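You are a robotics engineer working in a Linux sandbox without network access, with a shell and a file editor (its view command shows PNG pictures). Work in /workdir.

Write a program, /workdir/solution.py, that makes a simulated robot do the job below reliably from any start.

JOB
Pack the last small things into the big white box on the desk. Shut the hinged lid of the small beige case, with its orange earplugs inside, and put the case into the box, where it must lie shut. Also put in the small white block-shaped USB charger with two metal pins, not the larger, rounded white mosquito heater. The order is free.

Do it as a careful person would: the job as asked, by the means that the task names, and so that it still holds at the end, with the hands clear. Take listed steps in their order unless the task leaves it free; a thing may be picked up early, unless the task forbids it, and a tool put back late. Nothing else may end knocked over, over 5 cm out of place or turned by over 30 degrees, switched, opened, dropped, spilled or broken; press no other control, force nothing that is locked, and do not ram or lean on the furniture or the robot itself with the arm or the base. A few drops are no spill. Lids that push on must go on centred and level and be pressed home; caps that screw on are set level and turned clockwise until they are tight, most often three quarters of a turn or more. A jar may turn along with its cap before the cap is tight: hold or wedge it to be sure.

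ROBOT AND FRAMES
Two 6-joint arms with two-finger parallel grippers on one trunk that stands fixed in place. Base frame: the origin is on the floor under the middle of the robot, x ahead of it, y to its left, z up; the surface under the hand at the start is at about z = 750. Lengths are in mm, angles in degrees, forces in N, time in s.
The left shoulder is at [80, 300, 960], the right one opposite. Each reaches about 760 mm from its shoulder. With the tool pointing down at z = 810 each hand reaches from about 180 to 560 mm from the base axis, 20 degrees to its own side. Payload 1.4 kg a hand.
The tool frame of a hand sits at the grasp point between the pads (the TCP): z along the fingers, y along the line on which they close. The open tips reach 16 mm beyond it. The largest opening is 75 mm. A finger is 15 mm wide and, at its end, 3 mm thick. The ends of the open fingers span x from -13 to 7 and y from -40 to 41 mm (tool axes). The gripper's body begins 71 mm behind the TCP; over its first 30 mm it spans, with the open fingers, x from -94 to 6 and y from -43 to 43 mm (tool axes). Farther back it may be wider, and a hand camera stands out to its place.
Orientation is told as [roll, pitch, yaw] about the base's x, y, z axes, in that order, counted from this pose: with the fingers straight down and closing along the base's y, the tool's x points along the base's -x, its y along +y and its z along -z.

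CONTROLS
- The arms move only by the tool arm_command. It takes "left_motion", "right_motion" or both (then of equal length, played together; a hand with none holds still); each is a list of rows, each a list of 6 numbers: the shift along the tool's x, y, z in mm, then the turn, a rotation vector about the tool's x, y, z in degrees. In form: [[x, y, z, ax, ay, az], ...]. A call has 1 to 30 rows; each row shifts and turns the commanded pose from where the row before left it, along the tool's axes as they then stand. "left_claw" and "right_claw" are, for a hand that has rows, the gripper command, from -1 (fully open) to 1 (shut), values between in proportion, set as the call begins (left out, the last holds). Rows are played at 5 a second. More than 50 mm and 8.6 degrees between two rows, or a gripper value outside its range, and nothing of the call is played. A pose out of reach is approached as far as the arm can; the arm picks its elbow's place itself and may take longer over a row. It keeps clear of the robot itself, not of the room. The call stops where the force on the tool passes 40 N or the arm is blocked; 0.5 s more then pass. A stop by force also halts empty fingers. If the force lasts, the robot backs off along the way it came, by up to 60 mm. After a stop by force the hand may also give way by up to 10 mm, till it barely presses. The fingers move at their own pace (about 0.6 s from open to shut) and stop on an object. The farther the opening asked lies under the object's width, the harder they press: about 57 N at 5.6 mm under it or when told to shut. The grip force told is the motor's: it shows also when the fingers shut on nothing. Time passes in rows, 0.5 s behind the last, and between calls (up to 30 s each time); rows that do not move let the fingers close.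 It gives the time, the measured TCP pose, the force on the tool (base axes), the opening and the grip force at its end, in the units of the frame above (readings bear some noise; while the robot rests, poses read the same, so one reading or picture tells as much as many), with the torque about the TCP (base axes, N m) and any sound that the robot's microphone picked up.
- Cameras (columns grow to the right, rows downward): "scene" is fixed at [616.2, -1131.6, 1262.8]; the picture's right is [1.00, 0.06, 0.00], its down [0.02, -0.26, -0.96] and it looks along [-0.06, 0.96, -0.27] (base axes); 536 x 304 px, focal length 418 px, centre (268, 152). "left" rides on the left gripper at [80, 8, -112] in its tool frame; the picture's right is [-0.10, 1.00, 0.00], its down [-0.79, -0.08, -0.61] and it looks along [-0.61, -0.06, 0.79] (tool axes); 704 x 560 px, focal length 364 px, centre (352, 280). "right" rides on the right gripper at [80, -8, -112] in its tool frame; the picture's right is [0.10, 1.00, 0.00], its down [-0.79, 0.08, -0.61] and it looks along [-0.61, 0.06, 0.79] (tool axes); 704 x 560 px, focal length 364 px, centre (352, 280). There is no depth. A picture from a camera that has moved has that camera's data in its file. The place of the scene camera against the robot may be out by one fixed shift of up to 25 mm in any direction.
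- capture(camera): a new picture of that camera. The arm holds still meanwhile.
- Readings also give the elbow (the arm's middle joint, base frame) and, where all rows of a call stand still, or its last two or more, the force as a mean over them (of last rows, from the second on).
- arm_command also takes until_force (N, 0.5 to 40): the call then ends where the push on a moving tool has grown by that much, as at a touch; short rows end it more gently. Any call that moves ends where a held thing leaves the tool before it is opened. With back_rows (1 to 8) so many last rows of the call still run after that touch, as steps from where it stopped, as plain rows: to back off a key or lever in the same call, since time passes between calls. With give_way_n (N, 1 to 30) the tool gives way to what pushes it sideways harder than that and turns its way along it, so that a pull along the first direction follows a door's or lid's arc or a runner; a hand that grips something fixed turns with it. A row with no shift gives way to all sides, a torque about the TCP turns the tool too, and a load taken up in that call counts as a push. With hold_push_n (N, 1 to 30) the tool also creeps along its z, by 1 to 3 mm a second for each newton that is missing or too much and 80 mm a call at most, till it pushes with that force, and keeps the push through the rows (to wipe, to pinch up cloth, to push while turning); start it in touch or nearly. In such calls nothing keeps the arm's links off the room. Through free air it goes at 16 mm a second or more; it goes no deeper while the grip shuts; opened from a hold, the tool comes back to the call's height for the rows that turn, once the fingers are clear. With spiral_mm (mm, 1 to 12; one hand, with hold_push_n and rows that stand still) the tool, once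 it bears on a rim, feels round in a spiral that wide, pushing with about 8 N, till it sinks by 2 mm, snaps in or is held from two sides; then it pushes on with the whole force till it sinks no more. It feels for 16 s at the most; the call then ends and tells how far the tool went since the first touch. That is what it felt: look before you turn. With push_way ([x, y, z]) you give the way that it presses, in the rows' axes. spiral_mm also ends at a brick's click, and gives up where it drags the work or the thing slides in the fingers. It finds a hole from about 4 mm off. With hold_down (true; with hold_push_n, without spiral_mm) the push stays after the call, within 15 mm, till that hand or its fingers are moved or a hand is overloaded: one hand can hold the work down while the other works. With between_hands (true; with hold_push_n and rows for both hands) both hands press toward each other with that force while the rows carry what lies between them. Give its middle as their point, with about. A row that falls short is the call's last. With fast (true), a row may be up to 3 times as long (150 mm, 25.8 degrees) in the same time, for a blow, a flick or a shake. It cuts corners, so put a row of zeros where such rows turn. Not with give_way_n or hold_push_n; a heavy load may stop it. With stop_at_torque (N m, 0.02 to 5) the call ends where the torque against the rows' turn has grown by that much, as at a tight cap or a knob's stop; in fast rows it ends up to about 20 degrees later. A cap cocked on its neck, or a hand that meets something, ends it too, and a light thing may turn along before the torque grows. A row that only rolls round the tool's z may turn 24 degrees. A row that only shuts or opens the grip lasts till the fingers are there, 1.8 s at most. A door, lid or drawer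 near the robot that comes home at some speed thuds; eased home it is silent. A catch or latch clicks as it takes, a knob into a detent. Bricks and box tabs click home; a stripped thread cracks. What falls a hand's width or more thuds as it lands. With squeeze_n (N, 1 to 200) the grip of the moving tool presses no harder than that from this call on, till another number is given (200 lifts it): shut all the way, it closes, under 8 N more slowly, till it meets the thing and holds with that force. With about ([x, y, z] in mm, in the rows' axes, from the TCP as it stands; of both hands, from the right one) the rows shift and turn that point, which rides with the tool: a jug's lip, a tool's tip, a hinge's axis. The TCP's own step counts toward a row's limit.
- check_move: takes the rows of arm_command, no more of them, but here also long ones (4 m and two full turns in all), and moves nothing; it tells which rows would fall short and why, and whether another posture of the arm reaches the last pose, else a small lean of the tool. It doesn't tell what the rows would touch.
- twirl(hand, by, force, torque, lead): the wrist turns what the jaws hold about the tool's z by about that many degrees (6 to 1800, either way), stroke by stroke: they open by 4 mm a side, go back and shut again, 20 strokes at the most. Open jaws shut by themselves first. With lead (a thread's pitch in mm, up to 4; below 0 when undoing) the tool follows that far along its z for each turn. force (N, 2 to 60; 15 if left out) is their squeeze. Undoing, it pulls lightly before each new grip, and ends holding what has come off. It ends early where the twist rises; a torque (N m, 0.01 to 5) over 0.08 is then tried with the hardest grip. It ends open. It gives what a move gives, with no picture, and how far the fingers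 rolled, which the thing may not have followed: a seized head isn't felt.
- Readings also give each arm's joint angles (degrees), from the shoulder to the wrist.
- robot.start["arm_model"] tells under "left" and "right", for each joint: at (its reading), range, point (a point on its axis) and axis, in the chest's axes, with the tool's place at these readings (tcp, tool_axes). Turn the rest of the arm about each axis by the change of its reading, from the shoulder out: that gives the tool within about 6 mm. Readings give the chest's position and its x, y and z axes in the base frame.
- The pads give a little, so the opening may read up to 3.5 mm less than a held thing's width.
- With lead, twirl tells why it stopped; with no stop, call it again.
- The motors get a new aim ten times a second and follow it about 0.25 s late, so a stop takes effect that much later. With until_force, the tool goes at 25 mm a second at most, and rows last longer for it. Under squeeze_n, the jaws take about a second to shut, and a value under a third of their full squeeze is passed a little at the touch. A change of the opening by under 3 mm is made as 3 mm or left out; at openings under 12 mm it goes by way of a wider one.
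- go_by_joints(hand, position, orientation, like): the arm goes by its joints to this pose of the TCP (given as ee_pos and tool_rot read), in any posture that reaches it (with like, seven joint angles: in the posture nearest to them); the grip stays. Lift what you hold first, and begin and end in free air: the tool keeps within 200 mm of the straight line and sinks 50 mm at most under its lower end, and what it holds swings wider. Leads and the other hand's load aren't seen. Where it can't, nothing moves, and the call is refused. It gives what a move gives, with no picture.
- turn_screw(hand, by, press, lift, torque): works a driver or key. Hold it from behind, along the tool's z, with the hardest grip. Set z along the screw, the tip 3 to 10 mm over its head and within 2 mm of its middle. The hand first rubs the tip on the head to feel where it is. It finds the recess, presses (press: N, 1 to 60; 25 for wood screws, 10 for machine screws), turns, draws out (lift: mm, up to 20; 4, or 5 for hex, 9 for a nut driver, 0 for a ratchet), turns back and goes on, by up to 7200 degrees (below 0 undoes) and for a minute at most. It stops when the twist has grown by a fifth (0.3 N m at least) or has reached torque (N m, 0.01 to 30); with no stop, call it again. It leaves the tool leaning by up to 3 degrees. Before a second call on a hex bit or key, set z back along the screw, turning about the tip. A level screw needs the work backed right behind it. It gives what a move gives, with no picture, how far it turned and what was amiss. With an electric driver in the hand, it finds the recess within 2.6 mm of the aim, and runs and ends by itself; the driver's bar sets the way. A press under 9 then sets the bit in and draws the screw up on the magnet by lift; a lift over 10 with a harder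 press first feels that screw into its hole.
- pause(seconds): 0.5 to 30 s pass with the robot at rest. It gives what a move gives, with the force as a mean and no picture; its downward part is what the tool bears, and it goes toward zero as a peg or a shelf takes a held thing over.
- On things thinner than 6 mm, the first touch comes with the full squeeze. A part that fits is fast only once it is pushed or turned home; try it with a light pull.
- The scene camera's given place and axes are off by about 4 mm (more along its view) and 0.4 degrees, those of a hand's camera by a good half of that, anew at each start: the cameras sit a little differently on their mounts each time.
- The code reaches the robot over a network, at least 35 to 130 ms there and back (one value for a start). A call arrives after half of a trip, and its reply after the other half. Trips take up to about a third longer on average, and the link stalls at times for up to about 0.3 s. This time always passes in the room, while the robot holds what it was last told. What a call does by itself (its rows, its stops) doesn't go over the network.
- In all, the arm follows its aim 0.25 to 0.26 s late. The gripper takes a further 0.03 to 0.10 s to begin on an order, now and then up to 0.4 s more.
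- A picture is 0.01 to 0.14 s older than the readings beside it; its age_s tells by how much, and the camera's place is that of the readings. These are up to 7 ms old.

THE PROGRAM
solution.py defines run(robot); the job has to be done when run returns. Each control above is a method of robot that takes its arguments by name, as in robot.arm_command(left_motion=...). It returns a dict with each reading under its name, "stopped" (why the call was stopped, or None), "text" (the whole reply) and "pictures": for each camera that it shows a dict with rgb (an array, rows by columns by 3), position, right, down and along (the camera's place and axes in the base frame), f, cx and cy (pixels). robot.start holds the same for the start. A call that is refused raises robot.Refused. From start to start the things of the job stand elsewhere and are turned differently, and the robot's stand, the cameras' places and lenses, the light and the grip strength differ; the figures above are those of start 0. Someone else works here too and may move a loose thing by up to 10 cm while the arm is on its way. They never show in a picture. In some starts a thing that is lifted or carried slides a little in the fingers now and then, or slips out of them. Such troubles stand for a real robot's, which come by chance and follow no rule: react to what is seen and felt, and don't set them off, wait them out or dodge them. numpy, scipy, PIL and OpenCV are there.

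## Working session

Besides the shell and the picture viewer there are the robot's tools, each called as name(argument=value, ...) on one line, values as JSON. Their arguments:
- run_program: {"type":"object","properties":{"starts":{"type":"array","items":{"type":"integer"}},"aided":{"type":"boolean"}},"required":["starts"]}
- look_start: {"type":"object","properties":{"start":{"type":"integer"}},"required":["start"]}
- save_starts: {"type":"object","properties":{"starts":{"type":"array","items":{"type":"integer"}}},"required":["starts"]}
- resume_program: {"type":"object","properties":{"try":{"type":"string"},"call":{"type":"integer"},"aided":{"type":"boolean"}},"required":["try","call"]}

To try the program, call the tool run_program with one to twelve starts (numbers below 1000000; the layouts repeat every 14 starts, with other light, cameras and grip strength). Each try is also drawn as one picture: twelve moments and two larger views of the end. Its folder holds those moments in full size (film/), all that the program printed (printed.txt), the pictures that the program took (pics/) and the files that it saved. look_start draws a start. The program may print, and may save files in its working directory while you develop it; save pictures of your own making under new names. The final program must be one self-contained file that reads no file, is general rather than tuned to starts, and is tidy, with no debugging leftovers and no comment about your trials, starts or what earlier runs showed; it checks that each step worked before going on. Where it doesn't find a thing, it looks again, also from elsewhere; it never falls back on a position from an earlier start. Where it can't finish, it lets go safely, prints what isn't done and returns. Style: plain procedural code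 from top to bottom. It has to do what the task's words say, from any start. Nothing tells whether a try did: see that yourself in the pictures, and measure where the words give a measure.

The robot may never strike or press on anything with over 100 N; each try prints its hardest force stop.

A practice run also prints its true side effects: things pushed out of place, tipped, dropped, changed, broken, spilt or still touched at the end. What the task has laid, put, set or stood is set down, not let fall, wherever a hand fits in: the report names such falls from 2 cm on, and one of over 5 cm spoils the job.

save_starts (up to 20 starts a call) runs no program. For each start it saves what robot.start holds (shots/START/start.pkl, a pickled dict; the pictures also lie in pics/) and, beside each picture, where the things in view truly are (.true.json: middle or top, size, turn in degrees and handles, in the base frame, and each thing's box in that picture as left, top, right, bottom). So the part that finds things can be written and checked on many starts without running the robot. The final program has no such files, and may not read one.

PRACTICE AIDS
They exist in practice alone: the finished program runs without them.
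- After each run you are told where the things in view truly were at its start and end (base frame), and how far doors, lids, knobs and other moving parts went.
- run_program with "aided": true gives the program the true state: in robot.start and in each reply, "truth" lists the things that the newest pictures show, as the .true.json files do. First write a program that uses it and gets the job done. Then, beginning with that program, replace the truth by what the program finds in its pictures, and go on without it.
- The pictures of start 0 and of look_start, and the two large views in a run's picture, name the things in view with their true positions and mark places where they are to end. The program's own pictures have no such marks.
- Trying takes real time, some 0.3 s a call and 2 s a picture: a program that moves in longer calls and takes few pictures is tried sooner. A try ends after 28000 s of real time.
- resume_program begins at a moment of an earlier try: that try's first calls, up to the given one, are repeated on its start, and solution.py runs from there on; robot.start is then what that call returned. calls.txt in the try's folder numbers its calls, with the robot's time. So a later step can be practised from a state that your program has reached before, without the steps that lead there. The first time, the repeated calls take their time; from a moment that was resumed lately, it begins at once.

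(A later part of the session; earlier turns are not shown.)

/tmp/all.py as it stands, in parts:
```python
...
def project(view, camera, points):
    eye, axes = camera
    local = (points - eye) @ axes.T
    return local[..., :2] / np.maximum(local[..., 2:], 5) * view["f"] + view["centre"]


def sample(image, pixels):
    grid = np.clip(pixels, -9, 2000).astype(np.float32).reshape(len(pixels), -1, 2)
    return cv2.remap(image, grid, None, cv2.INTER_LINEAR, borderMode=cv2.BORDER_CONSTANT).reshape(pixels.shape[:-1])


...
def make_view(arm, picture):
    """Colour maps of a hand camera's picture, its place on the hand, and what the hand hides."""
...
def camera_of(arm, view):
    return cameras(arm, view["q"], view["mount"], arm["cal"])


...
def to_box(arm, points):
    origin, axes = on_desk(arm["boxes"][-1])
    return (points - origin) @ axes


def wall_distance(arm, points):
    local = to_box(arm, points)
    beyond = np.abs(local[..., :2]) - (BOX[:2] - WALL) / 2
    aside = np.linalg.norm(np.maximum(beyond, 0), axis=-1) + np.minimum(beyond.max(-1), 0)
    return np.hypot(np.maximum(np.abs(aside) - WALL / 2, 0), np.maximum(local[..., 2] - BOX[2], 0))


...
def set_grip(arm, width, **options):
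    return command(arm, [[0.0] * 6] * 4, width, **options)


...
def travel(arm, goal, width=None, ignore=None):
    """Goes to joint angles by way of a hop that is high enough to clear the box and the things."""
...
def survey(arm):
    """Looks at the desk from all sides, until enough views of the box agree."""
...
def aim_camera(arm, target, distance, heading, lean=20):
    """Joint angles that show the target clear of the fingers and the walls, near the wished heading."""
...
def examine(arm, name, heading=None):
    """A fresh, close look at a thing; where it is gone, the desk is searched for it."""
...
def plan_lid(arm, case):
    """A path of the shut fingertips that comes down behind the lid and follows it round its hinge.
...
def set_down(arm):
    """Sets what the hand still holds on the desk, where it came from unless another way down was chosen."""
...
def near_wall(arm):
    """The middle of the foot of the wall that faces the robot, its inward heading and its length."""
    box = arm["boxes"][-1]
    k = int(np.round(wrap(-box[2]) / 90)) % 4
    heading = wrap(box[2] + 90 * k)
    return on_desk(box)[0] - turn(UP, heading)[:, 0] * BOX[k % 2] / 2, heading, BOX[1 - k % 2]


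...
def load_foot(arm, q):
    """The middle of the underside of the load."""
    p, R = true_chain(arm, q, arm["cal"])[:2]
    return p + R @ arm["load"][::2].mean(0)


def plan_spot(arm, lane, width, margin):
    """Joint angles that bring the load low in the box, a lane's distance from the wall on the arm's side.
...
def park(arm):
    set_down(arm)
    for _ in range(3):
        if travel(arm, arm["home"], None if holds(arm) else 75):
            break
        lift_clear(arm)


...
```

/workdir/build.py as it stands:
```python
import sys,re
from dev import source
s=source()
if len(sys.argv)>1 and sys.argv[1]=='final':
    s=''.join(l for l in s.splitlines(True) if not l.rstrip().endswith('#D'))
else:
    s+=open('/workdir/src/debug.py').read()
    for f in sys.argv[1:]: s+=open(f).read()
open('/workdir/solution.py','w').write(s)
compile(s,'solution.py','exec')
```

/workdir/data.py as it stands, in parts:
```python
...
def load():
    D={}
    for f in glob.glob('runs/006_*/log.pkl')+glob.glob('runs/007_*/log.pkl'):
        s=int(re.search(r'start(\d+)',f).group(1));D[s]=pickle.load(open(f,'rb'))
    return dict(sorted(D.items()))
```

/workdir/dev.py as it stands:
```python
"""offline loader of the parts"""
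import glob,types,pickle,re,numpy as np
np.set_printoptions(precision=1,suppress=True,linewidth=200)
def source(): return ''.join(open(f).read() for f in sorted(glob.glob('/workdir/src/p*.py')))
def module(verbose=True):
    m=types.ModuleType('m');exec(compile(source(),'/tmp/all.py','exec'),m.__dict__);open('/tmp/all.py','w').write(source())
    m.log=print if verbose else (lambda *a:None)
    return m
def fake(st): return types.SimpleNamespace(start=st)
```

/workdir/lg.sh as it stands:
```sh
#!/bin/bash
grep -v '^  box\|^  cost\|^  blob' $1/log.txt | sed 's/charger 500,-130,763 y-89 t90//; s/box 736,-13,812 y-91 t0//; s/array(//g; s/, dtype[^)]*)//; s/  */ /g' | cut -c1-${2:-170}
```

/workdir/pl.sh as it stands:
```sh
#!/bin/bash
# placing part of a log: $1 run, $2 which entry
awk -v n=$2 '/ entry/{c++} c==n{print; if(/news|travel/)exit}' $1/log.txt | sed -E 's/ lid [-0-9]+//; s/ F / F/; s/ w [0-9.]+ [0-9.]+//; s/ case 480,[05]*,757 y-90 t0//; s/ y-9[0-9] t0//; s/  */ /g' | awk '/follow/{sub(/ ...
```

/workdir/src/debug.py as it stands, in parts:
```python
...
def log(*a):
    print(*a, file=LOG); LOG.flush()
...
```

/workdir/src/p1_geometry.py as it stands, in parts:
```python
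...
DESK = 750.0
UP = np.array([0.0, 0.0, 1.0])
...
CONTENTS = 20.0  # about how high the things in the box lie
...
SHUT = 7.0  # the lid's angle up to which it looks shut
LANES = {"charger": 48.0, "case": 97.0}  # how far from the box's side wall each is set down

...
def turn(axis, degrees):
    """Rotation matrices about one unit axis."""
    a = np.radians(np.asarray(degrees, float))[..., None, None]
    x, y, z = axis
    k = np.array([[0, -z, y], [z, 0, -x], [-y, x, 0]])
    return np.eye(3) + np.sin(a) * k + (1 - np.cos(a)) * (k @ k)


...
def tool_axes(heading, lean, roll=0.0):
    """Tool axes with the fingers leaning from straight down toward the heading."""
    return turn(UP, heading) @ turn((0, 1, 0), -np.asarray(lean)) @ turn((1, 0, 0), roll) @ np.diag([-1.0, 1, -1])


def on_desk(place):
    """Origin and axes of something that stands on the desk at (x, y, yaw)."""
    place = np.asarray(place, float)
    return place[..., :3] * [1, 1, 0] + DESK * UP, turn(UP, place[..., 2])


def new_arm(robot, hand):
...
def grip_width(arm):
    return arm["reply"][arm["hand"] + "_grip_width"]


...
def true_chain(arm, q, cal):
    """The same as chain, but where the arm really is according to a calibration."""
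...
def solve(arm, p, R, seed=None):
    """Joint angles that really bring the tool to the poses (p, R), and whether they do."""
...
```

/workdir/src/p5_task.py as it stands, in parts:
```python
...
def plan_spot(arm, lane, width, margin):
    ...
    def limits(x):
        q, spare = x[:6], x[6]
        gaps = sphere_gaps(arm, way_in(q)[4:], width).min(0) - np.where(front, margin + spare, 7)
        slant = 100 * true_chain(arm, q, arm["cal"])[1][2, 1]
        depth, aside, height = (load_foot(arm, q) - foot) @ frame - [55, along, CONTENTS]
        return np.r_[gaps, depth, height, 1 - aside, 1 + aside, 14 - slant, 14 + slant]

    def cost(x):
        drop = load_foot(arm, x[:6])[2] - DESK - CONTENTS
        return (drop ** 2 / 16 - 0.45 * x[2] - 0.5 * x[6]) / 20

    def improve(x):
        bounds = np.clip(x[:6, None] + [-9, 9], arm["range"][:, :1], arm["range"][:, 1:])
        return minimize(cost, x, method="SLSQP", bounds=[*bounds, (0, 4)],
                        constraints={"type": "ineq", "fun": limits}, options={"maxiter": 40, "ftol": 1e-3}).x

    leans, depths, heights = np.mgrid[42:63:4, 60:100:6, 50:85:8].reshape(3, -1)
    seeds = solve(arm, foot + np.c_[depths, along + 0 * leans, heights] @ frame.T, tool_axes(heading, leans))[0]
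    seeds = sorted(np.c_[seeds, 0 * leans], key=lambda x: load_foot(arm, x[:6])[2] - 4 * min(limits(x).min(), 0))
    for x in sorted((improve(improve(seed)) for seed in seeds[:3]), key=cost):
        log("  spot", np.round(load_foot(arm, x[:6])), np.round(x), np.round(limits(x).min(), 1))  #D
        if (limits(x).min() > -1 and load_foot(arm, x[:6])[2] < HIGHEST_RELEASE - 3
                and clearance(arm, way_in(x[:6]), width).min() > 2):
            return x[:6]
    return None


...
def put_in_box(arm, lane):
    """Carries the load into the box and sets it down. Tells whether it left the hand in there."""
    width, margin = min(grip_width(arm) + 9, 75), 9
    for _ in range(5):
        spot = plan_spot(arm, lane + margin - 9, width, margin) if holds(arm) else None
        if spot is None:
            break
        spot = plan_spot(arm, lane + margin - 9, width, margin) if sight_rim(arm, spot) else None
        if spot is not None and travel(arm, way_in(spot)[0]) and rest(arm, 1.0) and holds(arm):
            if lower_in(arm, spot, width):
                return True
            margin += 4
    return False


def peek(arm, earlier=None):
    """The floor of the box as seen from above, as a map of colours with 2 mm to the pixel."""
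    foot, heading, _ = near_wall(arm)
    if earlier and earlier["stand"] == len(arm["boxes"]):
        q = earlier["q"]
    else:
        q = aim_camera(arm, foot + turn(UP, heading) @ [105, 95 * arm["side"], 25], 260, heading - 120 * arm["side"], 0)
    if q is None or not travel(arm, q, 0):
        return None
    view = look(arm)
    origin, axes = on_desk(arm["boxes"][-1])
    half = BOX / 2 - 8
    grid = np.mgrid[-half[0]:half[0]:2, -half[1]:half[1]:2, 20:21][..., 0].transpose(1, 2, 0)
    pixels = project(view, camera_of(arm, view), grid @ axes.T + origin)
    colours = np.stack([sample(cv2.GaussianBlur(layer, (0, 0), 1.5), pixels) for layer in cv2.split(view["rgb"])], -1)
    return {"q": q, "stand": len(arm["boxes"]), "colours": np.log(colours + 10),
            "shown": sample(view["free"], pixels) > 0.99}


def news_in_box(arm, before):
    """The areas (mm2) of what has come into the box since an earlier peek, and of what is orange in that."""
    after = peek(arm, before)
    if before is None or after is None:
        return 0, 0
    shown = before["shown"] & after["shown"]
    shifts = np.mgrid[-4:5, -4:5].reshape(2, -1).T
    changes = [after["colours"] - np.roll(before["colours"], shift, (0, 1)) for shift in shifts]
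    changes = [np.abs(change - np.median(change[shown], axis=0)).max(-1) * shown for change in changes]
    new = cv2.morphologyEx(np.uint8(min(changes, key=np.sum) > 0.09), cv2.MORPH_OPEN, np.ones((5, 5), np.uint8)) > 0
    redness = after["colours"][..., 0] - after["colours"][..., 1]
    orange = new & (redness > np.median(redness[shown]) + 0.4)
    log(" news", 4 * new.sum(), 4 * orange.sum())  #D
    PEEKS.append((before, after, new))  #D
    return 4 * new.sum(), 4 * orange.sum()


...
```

View /workdir/m.png

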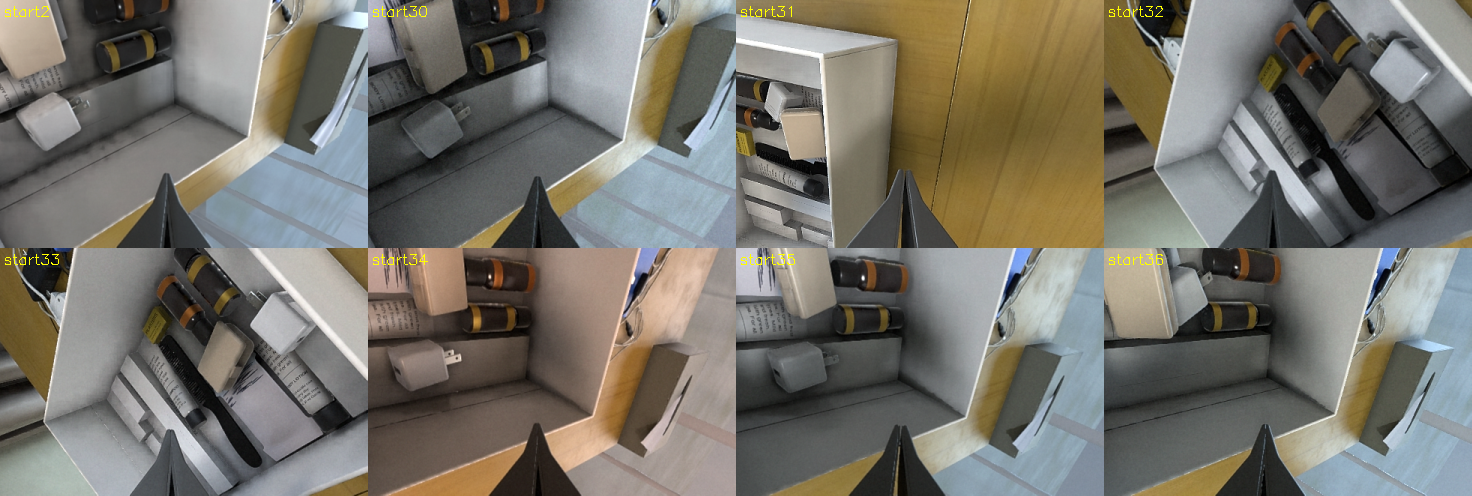

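run_program(starts=[31,36], aided=true)

```text
start 31: the program ran to its end; ended at 223 s after 124 calls; force stops 0; side effects: none; picture: runs/023_start31/film.png
truly, at the start (base frame, mm): earplug case lid middle [508.0, 50.0, 785.0], turned to 100.0 degrees (shut 0.0, open 115.0); beige earplug case middle [480.0, 50.0, 757.0], turned -90.0 degrees; big white box middle [736.0, -13.0, 812.0], turned -91.0 degrees; white usb charger middle [500.0, -130.0, 763.0], turned -89.0 degrees; orange earplug middle [474.0, 50.0, 759.0], turned 0.0 degrees; orange earplug middle [486.0, 50.0, 759.0], turned -179.0 degrees; white carton of cotton pads middle [668.0, 122.0, 762.0], turned -91.0 degrees; flat white carton of floss middle [733.0, 121.0, 758.0], turned -91.0 degrees; thick white supply flex middle [614.0, 612.0, 738.0]; slim white toothbrush carton middle [739.0, 53.0, 762.0], turned -91.0 degrees
truly, at the end (base frame, mm): earplug case lid middle [729.0, -70.0, 803.0], turned to -0.0 degrees (shut 0.0, open 115.0); beige earplug case middle [728.0, -71.0, 792.0], turned -77.0 degrees; big white box middle [736.0, -13.0, 812.0], turned -91.0 degrees; white carton of cotton pads middle [668.0, 122.0, 762.0], turned -91.0 degrees; flat white carton of floss middle [733.0, 121.0, 758.0], turned -91.0 degrees; thick white supply flex middle [614.0, 612.0, 738.0]; orange earplug middle [717.0, -64.0, 795.0], turned 18.0 degrees; orange earplug middle [741.0, -75.0, 793.0], turned -172.0 degrees; slim white toothbrush carton middle [739.0, 53.0, 762.0], turned -91.0 degrees
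truly, parts that move: earplug case lid turns from 0 (shut) to 115 (open) degrees: 100 at the start, -0 to 100 on the way, -0 at the end; red switch of the socket block turns from -12 (shut) to 12 (open) degrees: -12 at the start, -12 to -12 on the way, -12 at the end
The charger and the shut case are in the box.

start 36: the program ran to its end; ended at 236 s after 124 calls; force stops 0; side effects: none; picture: runs/023_start36/film.png
truly, at the start (base frame, mm): earplug case lid middle [508.0, 50.0, 785.0], turned to 100.0 degrees (shut 0.0, open 115.0); beige earplug case middle [480.0, 50.0, 757.0], turned -90.0 degrees; big white box middle [736.0, -13.0, 812.0], turned -91.0 degrees; white usb charger middle [500.0, -130.0, 763.0], turned -89.0 degrees; orange earplug middle [474.0, 50.0, 759.0], turned 0.0 degrees; orange earplug middle [486.0, 50.0, 759.0], turned -179.0 degrees; white carton of cotton pads middle [668.0, 122.0, 762.0], turned -91.0 degrees; flat white carton of floss middle [733.0, 121.0, 758.0], turned -91.0 degrees; thick white supply flex middle [614.0, 612.0, 738.0]
truly, at the end (base frame, mm): earplug case lid middle [718.0, -65.0, 780.0], turned to -0.0 degrees (shut 0.0, open 115.0); beige earplug case middle [717.0, -62.0, 770.0], turned -90.0 degrees; big white box middle [736.0, -16.0, 812.0], turned -91.0 degrees; white carton of cotton pads middle [667.0, 119.0, 762.0], turned -91.0 degrees; flat white carton of floss middle [732.0, 118.0, 758.0], turned -91.0 degrees; thick white supply flex middle [614.0, 612.0, 738.0]; orange earplug middle [719.0, -71.0, 769.0], turned 134.0 degrees; orange earplug middle [728.0, -71.0, 768.0], turned -159.0 degrees; slim white toothbrush carton middle [739.0, 50.0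, 762.0], turned -91.0 degrees
truly, parts that move: earplug case lid turns from 0 (shut) to 115 (open) degrees: 100 at the start, -0 to 100 on the way, -0 at the end; red switch of the socket block turns from -12 (shut) to 12 (open) degrees: -12 at the start, -12 to -12 on the way, -12 at the end
The charger and the shut case are in the box.
```

```bash
cd /workdir; python3 sm.py 023; for s in 31 36; do ./pl.sh runs/023_start$s 1 | cut -c1-170 | sed 's/lid [0-9]* //; s/case 480,50,757 y-90 t0//; s/box 736,-13,812//g' | sed -n '1p;6,12p'; done
cat > t30.py <<'E'
import pickle,numpy as np,cv2,glob
def news(b,a,thr,k):
    shown=b['shown']&a['shown']
    ch=[np.roll(b['colours'],s,(0,1)) for s in np.mgrid[-4:5,-4:5].reshape(2,-1).T]
    ch=[c+np.median((a['colours']-c)[shown],axis=0) for c in ch]
    old=min(ch,key=lambda c:np.abs(a['colours']-c)[shown].sum()).astype(np.float32)
    w=np.ones((k,k),np.uint8)
    d=np.maximum(a['colours']-cv2.dilate(old,w),cv2.erode(old,w)-a['colours']).max(-1)*shown
    return cv2.morphologyEx(np.uint8(d>thr),cv2.MORPH_OPEN,np.ones((3,3),np.uint8))
rows=[]
for d in sorted(glob.glob('runs/022_*')):
    P=pickle.load(open(d+'/peeks.pkl','rb'))
    pairs=[(P[0][0],P[0][1]),(P[0][1],P[1][0]),(P[1][0],P[1][1])]
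    print(d[9:],[[4*int(news(b,a,t,k).sum()) for b,a in pairs] for t,k in ((0.09,3),(0.09,5),(0.14,3),(0.14,5))])
    f=lambda p:np.uint8(np.clip((np.exp(p['colours'])-10)*1.3,0,255)*p['shown'][...,None])
    rows.append(np.concatenate([i[::-1,::-1] for i in [f(P[0][0]),f(P[0][1])]+[news(b,a,.12,5)[...,None].repeat(3,2)*255 for b,a in pairs]],1))
cv2.imwrite('m.png',np.concatenate([np.concatenate(rows[:4]),np.concatenate(rows[4:])],1)[...,::-1])
E
python3 t30.py
```

```text
start31 t222 lid2 grip3 entry2 case 728,-71,792 t7 chg 750,-70,769 t84 | chg rel 723,-112,794 case rel 725,-69,797 | news ['3136 0', '7028 0']
start36 t236 lid2 grip3 entry2 case 717,-62,770 t19 chg 715,-120,785 t90 | chg rel 718,-113,790 case rel 712,-60,792 chg rel 719,-106,785 | news ['5852 0', '7896 12']
 entry [[696.0, -102.0, 926.0], [712.0, -96.0, 847.0], [715.0, -95.0, 803.0]] [31. 24. 22. 17. 12. 9. 9. 9. 7.] [ 21. 79. 30. 22. 112. 9.]
 >40 t84 [714.2 -95.9 836.6] F[5. 2. 1.]  charger 722,-112,827 y173 t99  follow [ 1.1 -0.5 2.7]
 >41 t85 [714.2 -95.9 822.7] F[-3. -1. 1.]  charger 721,-112,813 y171 t99  follow [ 0.1 -0.9 0.4]
 >42 t86 [716. -95.2 816. ] F[-1. -0. 2.]  charger 724,-111,808 y173 t100  follow [ 1.2 -0.5 4.4]
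 >43 t88 [714.8 -95.7 802.4] F[-2. -1. 1.]  charger 723,-112,794 y171 t99  follow [-0.5 -1.1 -0.3]
 >44 t89 [714.8 -95.7 802.4] F[-2. -1. 2.]  charger 723,-112,794 y171 t99  down True [714.8 -95.7 802.4] 6.0
 >45 t91 [715.8 -95.3 801.4] F[1. 2. 1.]  charger 725,-110,785 y89 t91  >46 t92 [714.1 -94.9 808.3] F[ 0. 1. -2.]  charger 724,-110,785 y89 
 >47 t94 [714.9 -94.6 823.5] F[-6. -2. -1.]  charger 744,-75,769 y107 t79  follow [0.8 0.4 1.2]
 entry [[679.0, -109.0, 922.0], [696.0, -104.0, 844.0], [700.0, -103.0, 800.0]] [28. 23. 20. 16. 12. 9. 9. 9. 7.] [ 21. 74. 39. 19. 111. 13.]
 >40 t80 [ 697.9 -102.3 837.1] F[1. 0. 1.]  charger 718,-112,830 y169 t101  follow [0.5 0.9 6.5]
 >41 t82 [ 698.6 -103.5 820.7] F[-0. 2. 2.]  charger 718,-112,814 y168 t100  follow [ 0. -0.6 1.6]
 >42 t83 [ 698.6 -102.5 806.6] F[-0. 1. 2.]  charger 718,-113,800 y167 t100  follow [-0.8 0.3 -1.8]
 >43 t84 [ 698.3 -104. 797.2] F[1. 1. 1.]  charger 718,-113,790 y166 t100  follow [-1.7 -1.3 -2.4]
 >44 t86 [ 698.4 -103.9 796.7] F[-5. -2. 0.]  charger 718,-113,790 y166 t100  down True [ 698.4 -103.9 796.7] 4.8
 >45 t88 [ 697.3 -101.9 796.9] F[-1. -0. 1.]  charger 718,-114,785 y92 t90  >46 t90 [ 700.3 -103.4 806.7] F[ 3. 1. -2.]  charger 718,-114,78
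 >47 t91 [ 702.8 -102.2 824. ] F[ 8. 3. -1.]  charger 718,-114,785 y92 t90  follow [4.2 0.7 4.9]
start2 [[2952, 0, 2916], [2164, 0, 1344], [1948, 0, 1832], [1208, 0, 856]]
start30 [[2212, 1092, 6092], [1428, 276, 4456], [1260, 196, 4552], [740, 0, 3472]]
start31 [[1884, 24508, 3720], [1592, 18368, 2956], [1532, 19832, 2916], [1412, 14384, 2104]]
start32 [[2884, 36, 4388], [2304, 0, 3012], [2248, 36, 2908], [1932, 0, 1820]]
start33 [[2616, 332, 4832], [2084, 60, 3736], [2204, 252, 4080], [1820, 48, 3000]]
start34 [[3216, 0, 3800], [2328, 0, 2616], [2476, 0, 2752], [1692, 0, 1640]]
start35 [[3044, 0, 2152], [2360, 0, 908], [2308, 0, 1340], [1256, 0, 580]]
start36 [[2452, 0, 3904], [1560, 0, 2308], [1636, 0, 3132], [780, 0, 1480]]
```

View /workdir/m.png

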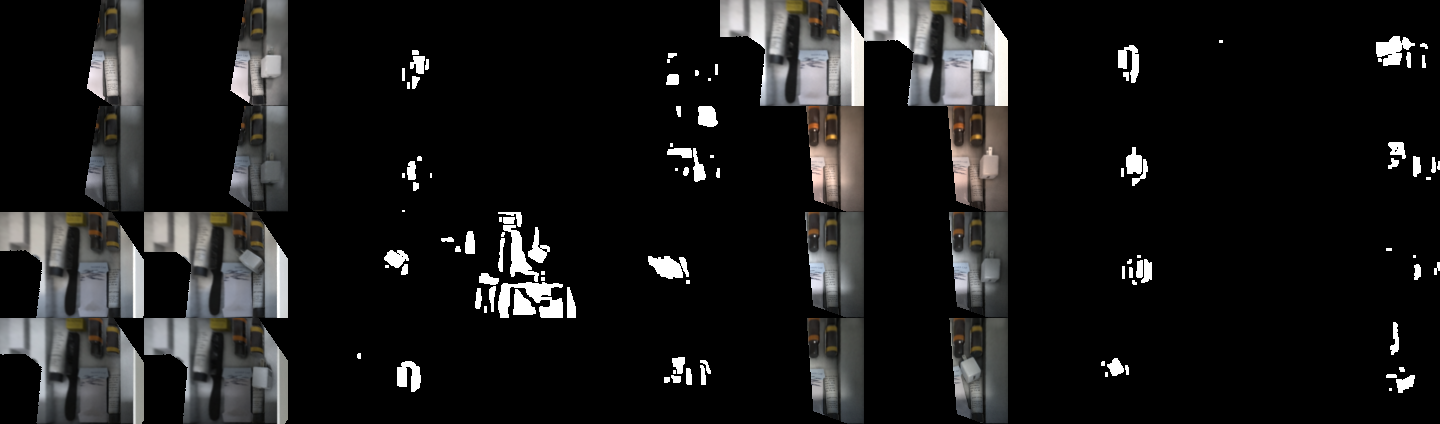

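```bash
cd /workdir; cat > t27.py <<'E'
from dev import *
import time,sys
m=module(False)
for d in sorted(glob.glob('runs/022_*')+['runs/021_start11']):
    st,D=pickle.load(open(d+'/dump.pkl','rb'))
    L=[d for d in D if d[0]=='look'];loads=[d[5] for d in L if d[5] is not None];L=L[7]
    arm=m.new_arm(fake(st),'right');arm['cal'],arm['boxes']=L[2],L[3];o=''
    arm['load']=loads[0]
    for lane,mg in ((48,9),(43,9),(40,9),(43,7)):
        q=m.plan_spot(arm,lane,36.5,mg)
        o+=' | '+('none' if q is None else '%d %d e%d s%d'%(*(m.to_box(arm,m.load_foot(arm,q))+[736,-13,750])[[0,2]],q[2],100*m.true_chain(arm,q,arm['cal'])[1][2,1]))
    arm['load']=None
    s0=pickle.load(open('shots/1/start.pkl','rb'));a0=m.new_arm(fake(s0),'right');a0['reply']=dict(s0,right_grip_width=0);v=m.make_view(a0,s0['pictures']['right']);arm['mount']=v['mount']
    foot,h,_=m.near_wall(arm);o0,ax=m.on_desk(arm['boxes'][-1]);F=m.turn(m.UP,h)
    for tgt,dist in (((80,60),270),((85,85),270),((85,85),300),((70,80),290)):
        q=m.aim_camera(arm,foot+F@[tgt[0],-tgt[1],22],dist,h+120,0);v['q']=q;cam=m.camera_of(arm,v)
        c=[]
        for g in (np.mgrid[70:150:8,-135:-25:8,25:46:20],np.mgrid[10:220:10,-140:141:10,20:21]):
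            P=foot+g.reshape(3,-1).T@F.T
            ok=(m.sample(v['free'],m.project(v,cam,P))>.9)&(m.wall_distance(arm,np.linspace(P,cam[0],120)).min(0)>.5);c.append(100*ok.mean())
        o+='  %d/%d'%tuple(c)
    print(d[14:],o)
E
OMP_NUM_THREADS=1 python3 t27.py
```

```text
11  | 721 788 e28 s0 | none | 725 793 e28 s-5 | 719 789 e28 s-3  76/76  89/75  88/79  85/78
2  | 709 772 e41 s-7 | 708 772 e32 s-11 | 703 770 e31 s-13 | 711 773 e50 s-8  74/77  95/75  98/81  91/77
30  | 704 770 e40 s-5 | 706 771 e42 s-10 | none | 707 771 e46 s-4  75/77  96/76  98/81  92/76
31  | 719 782 e28 s0 | 721 785 e28 s-2 | none | 719 783 e28 s-1  71/76  88/77  91/79  90/76
32  | 716 778 e31 s-2 | 717 780 e28 s-11 | none | 714 778 e28 s-9  73/77  89/75  91/79  92/76
33  | 716 776 e30 s-4 | none | none | none  77/77  90/75  88/79  94/76
34  | 708 771 e30 s-4 | 710 773 e31 s-12 | 710 775 e28 s-14 | 708 772 e29 s-10  76/77  96/76  98/81  93/76
35  | 717 775 e37 s-4 | 714 773 e29 s-13 | 715 776 e28 s-13 | 711 772 e30 s-10  77/77  97/75  99/80  94/75
36  | 712 772 e32 s-4 | 714 775 e32 s-10 | 713 775 e28 s-13 | 713 773 e33 s-7  75/76  96/77  98/80  93/76
```

```bash
cd /workdir; python3 - <<'E'
s=open('src/p5_task.py').read()
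s=s.replace('''        depth, aside, height = (load_foot(arm, q) - foot) @ frame - [55, along, CONTENTS]
        return np.r_[gaps, depth, height, 1 - aside, 1 + aside, 14 - slant, 14 + slant]
''','''        depth, _, drop = (load_foot(arm, q) - foot) @ frame - [55, along, CONTENTS]
        return np.r_[gaps, depth, drop, 14 - slant, 14 + slant]
''').replace('''        drop = load_foot(arm, x[:6])[2] - DESK - CONTENTS
        return (drop ** 2 / 16 - 0.45 * x[2] - 0.5 * x[6]) / 20''','''        _, aside, drop = (load_foot(arm, x[:6]) - foot) @ frame - [0, along, CONTENTS]
        return (drop ** 2 / 16 + aside ** 2 / 2 - 0.45 * x[2] - 0.5 * x[6]) / 20''')
s=s.replace('''    seeds = solve(arm, foot + np.c_[depths, along + 0 * leans, heights] @ frame.T, tool_axes(heading, leans))[0]
''','''    asides = np.full(len(leans), arm["side"] * (length / 2 - max(lane, 75)))
    seeds = solve(arm, foot + np.c_[depths, asides, heights] @ frame.T, tool_axes(heading, leans))[0]
''')
s=s.replace('[105, 95 * arm["side"], 25], 260,','[85, 85 * arm["side"], CONTENTS], 300,')
a=s.index('    shifts = np.mgrid[-4:5'); b=s.index('    redness =')
s=s[:a]+'''    olds = [np.roll(before["colours"], shift, (0, 1)) for shift in np.mgrid[-4:5, -4:5].reshape(2, -1).T]
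    olds = [old + np.median((after["colours"] - old)[shown], axis=0) for old in olds]
    old, window = min(olds, key=lambda old: np.abs(after["colours"] - old)[shown].sum()), np.ones((5, 5), np.uint8)
    change = np.maximum(after["colours"] - cv2.dilate(old, window), cv2.erode(old, window) - after["colours"]).max(-1)
    new = cv2.morphologyEx(np.uint8(change * shown > 0.1), cv2.MORPH_OPEN, window[:3, :3]) > 0
'''+s[b:]
s=s.replace('width, margin = min(grip_width(arm) + 9, 75), 9','width, margin = min(grip_width(arm) + 9, 75), 8').replace('lane + margin - 9','lane')
open('src/p5_task.py','w').write(s)
s=open('src/p1_geometry.py').read()
s=s.replace('{"charger": 48.0, "case": 97.0}','{"case": 99.0, "charger": 42.0}')
open('src/p1_geometry.py','w').write(s)
E
cat > t27.py <<'E'
from dev import *
import time,sys
m=module(False)
for d in sorted(glob.glob('runs/022_*')+['runs/021_start11']):
    st,D=pickle.load(open(d+'/dump.pkl','rb'))
    L=[d for d in D if d[0]=='look'];loads=[d[5] for d in L if d[5] is not None];L=L[7]
    arm=m.new_arm(fake(st),'right');arm['cal'],arm['boxes']=L[2],L[3];o='';t=time.time()
    for load,w,lane in ((loads[0],36.5,42),(loads[-1],62,99)):
      arm['load']=load
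      for mg in (8,12,16):
        q=m.plan_spot(arm,lane,w,mg)
        o+=' | '+('none' if q is None else '%d %d %d e%d'%(*(m.to_box(arm,m.load_foot(arm,q))+[736,-13,750]),q[2]))
    print(d[14:],o,'%.1f'%(time.time()-t))
E
OMP_NUM_THREADS=1 python3 t27.py
```

```text
11  | 721 -120 790 e28 | 728 -119 795 e28 | none | 720 -66 793 e28 | 724 -66 796 e28 | 728 -66 801 e28 3.6
2  | 708 -122 772 e37 | 709 -121 773 e29 | 717 -120 782 e28 | 703 -65 773 e37 | 707 -65 777 e35 | 710 -65 780 e30 3.1
30  | 705 -122 770 e40 | 711 -121 777 e38 | 716 -120 782 e29 | 704 -65 773 e42 | 709 -65 778 e41 | 712 -65 781 e35 3.1
31  | 720 -121 784 e28 | 724 -120 789 e28 | 730 -117 798 e28 | 717 -66 786 e28 | 721 -66 789 e28 | 726 -66 795 e28 3.9
32  | 718 -121 781 e31 | 721 -119 785 e28 | 729 -117 795 e28 | 715 -65 782 e30 | 718 -65 784 e28 | 725 -65 791 e30 3.7
33  | 717 -122 778 e28 | 722 -120 784 e28 | 729 -117 793 e28 | 714 -65 782 e28 | 720 -65 787 e31 | 725 -66 793 e28 3.8
34  | 712 -121 775 e35 | 716 -120 780 e28 | 724 -119 790 e28 | 707 -65 775 e31 | 712 -65 780 e31 | 718 -65 786 e30 3.1
35  | 715 -122 775 e33 | 721 -120 782 e28 | 728 -118 791 e28 | 711 -65 780 e28 | 715 -65 784 e30 | 720 -66 789 e28 3.3
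36  | 716 -121 777 e37 | 719 -120 781 e29 | 726 -118 789 e28 | 711 -65 778 e30 | 715 -65 783 e29 | 720 -65 788 e28 3.3
```

```bash
cd /workdir; cat > x5.py <<'E'

import glob
def which(robot):
    for f in glob.glob("/workdir/shots/*/start.pkl"):
        st = pickle.load(open(f, "rb"))
        if abs(st["pictures"]["right"]["f"] - robot.start["pictures"]["right"]["f"]) < 1e-6 and np.allclose(st["pictures"]["right"]["position"], robot.start["pictures"]["right"]["position"], atol=0.5):
            return int(f.split("/")[-2])
def stage(arm, name, dx, dy, dyaw):
    global plan_grip
    real = plan_grip
    thing = examine(arm, name)
    c = on_desk(thing["state"][:3])[0]; T = turn(UP, dyaw)
    path, width = real(arm, dict(thing, state=thing["state"] + [dx, dy, dyaw, 0, 0]), True)
    p, R = true_chain(arm, path, arm["cal"])[:2]
    src, ok = solve(arm, (p - c - [dx, dy, 0]) @ T + c, T.T @ R, path)
    plan_grip = lambda *a, **k: (src, width)
    got = pick_up(arm, name, thing, True)
    plan_grip = real
    arm["way down"] = path; set_down(arm)
    log("STAGED", name, ok.all(), got)
job = main
def main(robot):
    global new_arm, sight_rim, lower_in, pick_up, push_lid
    s = which(robot); sc = SCEN[s]; print("scenario", sc)
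    arms = {h: new_arm(robot, h) for h in ("left", "right")}
    if sc[0] in arms:
        a = arms[sc[0]]; survey(a)
        for mv in sc[1:]: stage(a, *mv)
        park(a)
        orig = new_arm
        def new_arm(robot, hand):
            b = orig(robot, hand)
            for k in ("reply", "aim", "goal", "slack"): b[k] = arms[hand][k]
            return b
    elif sc[0] == "drop":
        left = dict(sc[1]); real = sight_rim
        def sight_rim(arm, spot):
            name = "case" if grip_width(arm) > 40 else "charger"
            if name in left:
                foot, h, _ = near_wall(arm); d = left.pop(name)
                q = solve(arm, foot + turn(UP, h) @ d, tool_axes(20, 41))[0]
                travel(arm, q); set_grip(arm, grip_width(arm) + 8); set_grip(arm, 0); log("DROPPED", name)
                return False
            return real(arm, spot)
    elif sc[0] == "fool":
        left = {"pick_up case": 1, "pick_up charger": 1, "lid": 1}; rp, rl = pick_up, push_lid
        def pick_up(arm, name, thing, rough=False):
            if left.pop("pick_up " + name, 0):
                thing = arm["things"][name] = dict(thing, state=thing["state"] + sc[1]); log("FOOLED")
            return rp(arm, name, thing, rough)
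        def push_lid(arm, case, plan):
            if left.pop("lid", 0):
                case = arm["things"]["case"] = dict(case, state=case["state"] + sc[1]); plan = plan_lid(arm, case); log("FOOLED")
            return rl(arm, case, plan)
    log("JOB")
    job(robot)
E
cat > x6.py <<'E'
SCEN = {1: ("right", ("case", 88, 0, 0), ("charger", 88, 0, 0)), 3: ("left", ("case", 68, 72, 0)), 4: ("right", ("case", -60, -60, 50), ("charger", 60, 40, 35)),
        5: ("drop", {"case": (-120, 20, 110), "charger": (-40, -90, 190)}), 6: ("drop", {"case": (60, -60, 190), "charger": (60, -90, 190)}), 7: ("fool", np.array([-50, 40, 0, 0, 0.]))}
E
python3 build.py x5.py x6.py
```

```text
(no output)
```

run_program(starts=[1,3,4,5,6,7], aided=true)

```text
start 1: the program ran to its end; ended at 255 s after 135 calls; force stops 0; side effects: none; picture: runs/024_start1/film.png
truly, at the start (base frame, mm): earplug case lid middle [508.0, 50.0, 785.0], turned to 100.0 degrees (shut 0.0, open 115.0); beige earplug case middle [480.0, 50.0, 757.0], turned -90.0 degrees; big white box middle [736.0, -13.0, 812.0], turned -91.0 degrees; white usb charger middle [500.0, -130.0, 763.0], turned -89.0 degrees; orange earplug middle [474.0, 50.0, 759.0], turned 0.0 degrees; orange earplug middle [486.0, 50.0, 759.0], turned -179.0 degrees; white carton of cotton pads middle [668.0, 122.0, 762.0], turned -91.0 degrees; flat white carton of floss middle [733.0, 121.0, 758.0], turned -91.0 degrees; thick white supply flex middle [614.0, 612.0, 738.0]; slim white toothbrush carton middle [739.0, 53.0, 762.0], turned -91.0 degrees; cap of the shampoo tube middle [722.0, 21.0, 767.0], turned -92.0 degrees
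truly, at the end (base frame, mm): earplug case lid middle [741.0, -61.0, 777.0], turned to -0.0 degrees (shut 0.0, open 115.0); beige earplug case middle [739.0, -61.0, 767.0], turned -82.0 degrees; big white box middle [736.0, -13.0, 812.0], turned -91.0 degrees; white carton of cotton pads middle [668.0, 122.0, 762.0], turned -91.0 degrees; flat white carton of floss middle [733.0, 121.0, 758.0], turned -91.0 degrees; thick white supply flex middle [614.0, 612.0, 738.0]; slim white toothbrush carton middle [739.0, 53.0, 762.0], turned -91.0 degrees; orange earplug middle [750.0, -68.0, 765.0], turned 171.0 degrees; cap of the shampoo tube middle [722.0, 21.0, 767.0], turned -92.0 degrees; orange earplug middle [745.0, -55.0, 766.0], turned 168.0 degrees
truly, parts that move: earplug case lid turns from 0 (shut) to 115 (open) degrees: 100 at the start, -0 to 100 on the way, -0 at the end; red switch of the socket block turns from -12 (shut) to 12 (open) degrees: -12 at the start, -12 to -12 on the way, -12 at the end
scenario ('fool', array([-50.,  40.,   0.,   0.,   0.]))
The charger and the shut case are in the box.

start 3: the program ran to its end; ended at 319 s after 177 calls; force stops 0; side effects: none; picture: runs/024_start3/film.png
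truly, at the start (base frame, mm): earplug case lid middle [508.0, 50.0, 785.0], turned to 100.0 degrees (shut 0.0, open 115.0); beige earplug case middle [480.0, 50.0, 757.0], turned -90.0 degrees; big white box middle [736.0, -13.0, 812.0], turned -91.0 degrees; white usb charger middle [500.0, -130.0, 763.0], turned -89.0 degrees; orange earplug middle [474.0, 50.0, 759.0], turned 0.0 degrees; orange earplug middle [486.0, 50.0, 759.0], turned -179.0 degrees; white carton of cotton pads middle [668.0, 122.0, 762.0], turned -91.0 degrees; flat white carton of floss middle [733.0, 121.0, 758.0], turned -91.0 degrees; thick white supply flex middle [614.0, 612.0, 738.0]; slim white toothbrush carton middle [739.0, 53.0, 762.0], turned -91.0 degrees; cap of the shampoo tube middle [722.0, 21.0, 767.0], turned -92.0 degrees
truly, at the end (base frame, mm): earplug case lid middle [744.0, -58.0, 775.0], turned to -0.0 degrees (shut 0.0, open 115.0); beige earplug case middle [742.0, -59.0, 765.0], turned -80.0 degrees; big white box middle [736.0, -13.0, 812.0], turned -91.0 degrees; white usb charger middle [727.0, -123.0, 785.0], turned 122.0 degrees; white carton of cotton pads middle [668.0, 122.0, 762.0], turned -91.0 degrees; flat white carton of floss middle [733.0, 121.0, 758.0], turned -91.0 degrees; thick white supply flex middle [614.0, 612.0, 738.0]; slim white toothbrush carton middle [739.0, 53.0, 762.0], turned -91.0 degrees; orange earplug middle [754.0, -66.0, 764.0], turned 10.0 degrees; cap of the shampoo tube middle [722.0, 21.0, 767.0], turned -92.0 degrees; orange earplug middle [748.0, -53.0, 765.0], turned -30.0 degrees
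truly, parts that move: earplug case lid turns from 0 (shut) to 115 (open) degrees: 100 at the start, -0 to 100.7 on the way, -0 at the end
scenario ('left', ('case', 68, 72, 0))
The charger and the shut case are in the box.

start 4: the program crashed; ended at 0 s after 0 calls; force stops 0; side effects: none; picture: runs/024_start4/film.png
truly, at the start (base frame, mm): earplug case lid middle [508.0, 50.0, 785.0], turned to 100.0 degrees (shut 0.0, open 115.0); beige earplug case middle [480.0, 50.0, 757.0], turned -90.0 degrees; big white box middle [736.0, -13.0, 812.0], turned -91.0 degrees; white usb charger middle [500.0, -130.0, 763.0], turned -89.0 degrees; orange earplug middle [474.0, 50.0, 759.0], turned 0.0 degrees; orange earplug middle [486.0, 50.0, 759.0], turned -179.0 degrees; white carton of cotton pads middle [668.0, 122.0, 762.0], turned -91.0 degrees; thick white supply flex middle [614.0, 612.0, 738.0]
truly, at the end (base frame, mm): earplug case lid middle [508.0, 50.0, 785.0], turned to 100.0 degrees (shut 0.0, open 115.0); beige earplug case middle [480.0, 50.0, 757.0], turned -90.0 degrees; big white box middle [736.0, -13.0, 812.0], turned -91.0 degrees; white usb charger middle [500.0, -130.0, 763.0], turned -89.0 degrees; orange earplug middle [474.0, 50.0, 759.0], turned 0.0 degrees; orange earplug middle [486.0, 50.0, 759.0], turned -179.0 degrees; white carton of cotton pads middle [668.0, 122.0, 762.0], turned -91.0 degrees; thick white supply flex middle [614.0, 612.0, 738.0]
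truly, parts that move: earplug case lid turns from 0 (shut) to 115 (open) degrees: 100 at the start, 100 to 100 on the way, 100 at the end
Traceback (most recent call last):
  File "solution.py", line 1253, in run
    main(robot)
    ~~~~^^^^^^^
  File "solution.py", line 1280, in main
    s = which(robot); sc = SCEN[s]; print("scenario", sc)
                           ~~~~^^^
KeyError: 8

start 5: the program ran to its end; ended at 276 s after 146 calls; force stops 0; side effects: none; picture: runs/024_start5/film.png
truly, at the start (base frame, mm): earplug case lid middle [508.0, 50.0, 785.0], turned to 100.0 degrees (shut 0.0, open 115.0); beige earplug case middle [480.0, 50.0, 757.0], turned -90.0 degrees; big white box middle [736.0, -13.0, 812.0], turned -91.0 degrees; white usb charger middle [500.0, -130.0, 763.0], turned -89.0 degrees; orange earplug middle [474.0, 50.0, 759.0], turned 0.0 degrees; orange earplug middle [486.0, 50.0, 759.0], turned -179.0 degrees; white carton of cotton pads middle [668.0, 122.0, 762.0], turned -91.0 degrees; flat white carton of floss middle [733.0, 121.0, 758.0], turned -91.0 degrees; thick white supply flex middle [614.0, 612.0, 738.0]; slim white toothbrush carton middle [739.0, 53.0, 762.0], turned -91.0 degrees; cap of the shampoo tube middle [722.0, 21.0, 767.0], turned -92.0 degrees
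truly, at the end (base frame, mm): earplug case lid middle [741.0, -65.0, 777.0], turned to -0.0 degrees (shut 0.0, open 115.0); beige earplug case middle [738.0, -65.0, 767.0], turned -76.0 degrees; big white box middle [736.0, -13.0, 812.0], turned -91.0 degrees; white carton of cotton pads middle [668.0, 122.0, 762.0], turned -91.0 degrees; flat white carton of floss middle [733.0, 121.0, 758.0], turned -91.0 degrees; thick white supply flex middle [614.0, 612.0, 738.0]; orange earplug middle [743.0, -72.0, 767.0], turned -167.0 degrees; slim white toothbrush carton middle [739.0, 53.0, 762.0], turned -91.0 degrees; orange earplug middle [751.0, -71.0, 765.0], turned 14.0 degrees; cap of the shampoo tube middle [722.0, 21.0, 767.0], turned -92.0 degrees
truly, parts that move: earplug case lid turns from 0 (shut) to 115 (open) degrees: 100 at the start, -0 to 100 on the way, -0 at the end; red switch of the socket block turns from -12 (shut) to 12 (open) degrees: -12 at the start, -12 to -12 on the way, -12 at the end
scenario ('drop', {'case': (-120, 20, 110), 'charger': (-40, -90, 190)})
The charger and the shut case are in the box.

start 6: the program crashed; ended at 0 s after 0 calls; force stops 0; side effects: none; picture: runs/024_start6/film.png
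truly, at the start (base frame, mm): earplug case lid middle [508.0, 50.0, 785.0], turned to 100.0 degrees (shut 0.0, open 115.0); beige earplug case middle [480.0, 50.0, 757.0], turned -90.0 degrees; big white box middle [736.0, -13.0, 812.0], turned -91.0 degrees; white usb charger middle [500.0, -130.0, 763.0], turned -89.0 degrees; orange earplug middle [474.0, 50.0, 759.0], turned 0.0 degrees; orange earplug middle [486.0, 50.0, 759.0], turned -179.0 degrees; white carton of cotton pads middle [668.0, 122.0, 762.0], turned -91.0 degrees; flat white carton of floss middle [733.0, 121.0, 758.0], turned -91.0 degrees; thick white supply flex middle [614.0, 612.0, 738.0]; slim white toothbrush carton middle [739.0, 53.0, 762.0], turned -91.0 degrees; cap of the shampoo tube middle [722.0, 21.0, 767.0], turned -92.0 degrees
truly, at the end (base frame, mm): earplug case lid middle [508.0, 50.0, 785.0], turned to 100.0 degrees (shut 0.0, open 115.0); beige earplug case middle [480.0, 50.0, 757.0], turned -90.0 degrees; big white box middle [736.0, -13.0, 812.0], turned -91.0 degrees; white usb charger middle [500.0, -130.0, 763.0], turned -89.0 degrees; orange earplug middle [474.0, 50.0, 759.0], turned 0.0 degrees; orange earplug middle [486.0, 50.0, 759.0], turned -179.0 degrees; white carton of cotton pads middle [668.0, 122.0, 762.0], turned -91.0 degrees; flat white carton of floss middle [733.0, 121.0, 758.0], turned -91.0 degrees; thick white supply flex middle [614.0, 612.0, 738.0]; slim white toothbrush carton middle [739.0, 53.0, 762.0], turned -91.0 degrees; cap of the shampoo tube middle [722.0, 21.0, 767.0], turned -92.0 degrees
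truly, parts that move: earplug case lid turns from 0 (shut) to 115 (open) degrees: 100 at the start, 100 to 100 on the way, 100 at the end
Traceback (most recent call last):
  File "solution.py", line 1253, in run
    main(robot)
    ~~~~^^^^^^^
  File "solution.py", line 1280, in main
    s = which(robot); sc = SCEN[s]; print("scenario", sc)
                           ~~~~^^^
KeyError: 9

start 7: the program crashed; ended at 0 s after 0 calls; force stops 0; side effects: none; picture: runs/024_start7/film.png
truly, at the start (base frame, mm): earplug case lid middle [508.0, 50.0, 785.0], turned to 100.0 degrees (shut 0.0, open 115.0); beige earplug case middle [480.0, 50.0, 757.0], turned -90.0 degrees; big white box middle [736.0, -13.0, 812.0], turned -91.0 degrees; white usb charger middle [500.0, -130.0, 763.0], turned -89.0 degrees; orange earplug middle [474.0, 50.0, 759.0], turned 0.0 degrees; orange earplug middle [486.0, 50.0, 759.0], turned -179.0 degrees; white carton of cotton pads middle [668.0, 122.0, 762.0], turned -91.0 degrees; flat white carton of floss middle [733.0, 121.0, 758.0], turned -91.0 degrees; pale pouch with a shower cap middle [686.0, -49.0, 759.0]; thick white supply flex middle [614.0, 612.0, 738.0]; slim white toothbrush carton middle [739.0, 53.0, 762.0], turned -91.0 degrees; cap of the shampoo tube middle [722.0, 21.0, 767.0], turned -92.0 degrees
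truly, at the end (base frame, mm): earplug case lid middle [508.0, 50.0, 785.0], turned to 100.0 degrees (shut 0.0, open 115.0); beige earplug case middle [480.0, 50.0, 757.0], turned -90.0 degrees; big white box middle [736.0, -13.0, 812.0], turned -91.0 degrees; white usb charger middle [500.0, -130.0, 763.0], turned -89.0 degrees; orange earplug middle [474.0, 50.0, 759.0], turned 0.0 degrees; orange earplug middle [486.0, 50.0, 759.0], turned -179.0 degrees; white carton of cotton pads middle [668.0, 122.0, 762.0], turned -91.0 degrees; flat white carton of floss middle [733.0, 121.0, 758.0], turned -91.0 degrees; pale pouch with a shower cap middle [686.0, -49.0, 759.0]; thick white supply flex middle [614.0, 612.0, 738.0]; slim white toothbrush carton middle [739.0, 53.0, 762.0], turned -91.0 degrees; cap of the shampoo tube middle [722.0, 21.0, 767.0], turned -92.0 degrees
truly, parts that move: earplug case lid turns from 0 (shut) to 115 (open) degrees: 100 at the start, 100 to 100 on the way, 100 at the end
Traceback (most recent call last):
  File "solution.py", line 1253, in run
    main(robot)
    ~~~~^^^^^^^
  File "solution.py", line 1280, in main
    s = which(robot); sc = SCEN[s]; print("scenario", sc)
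                           ~~~~^^^
KeyError: 9
```

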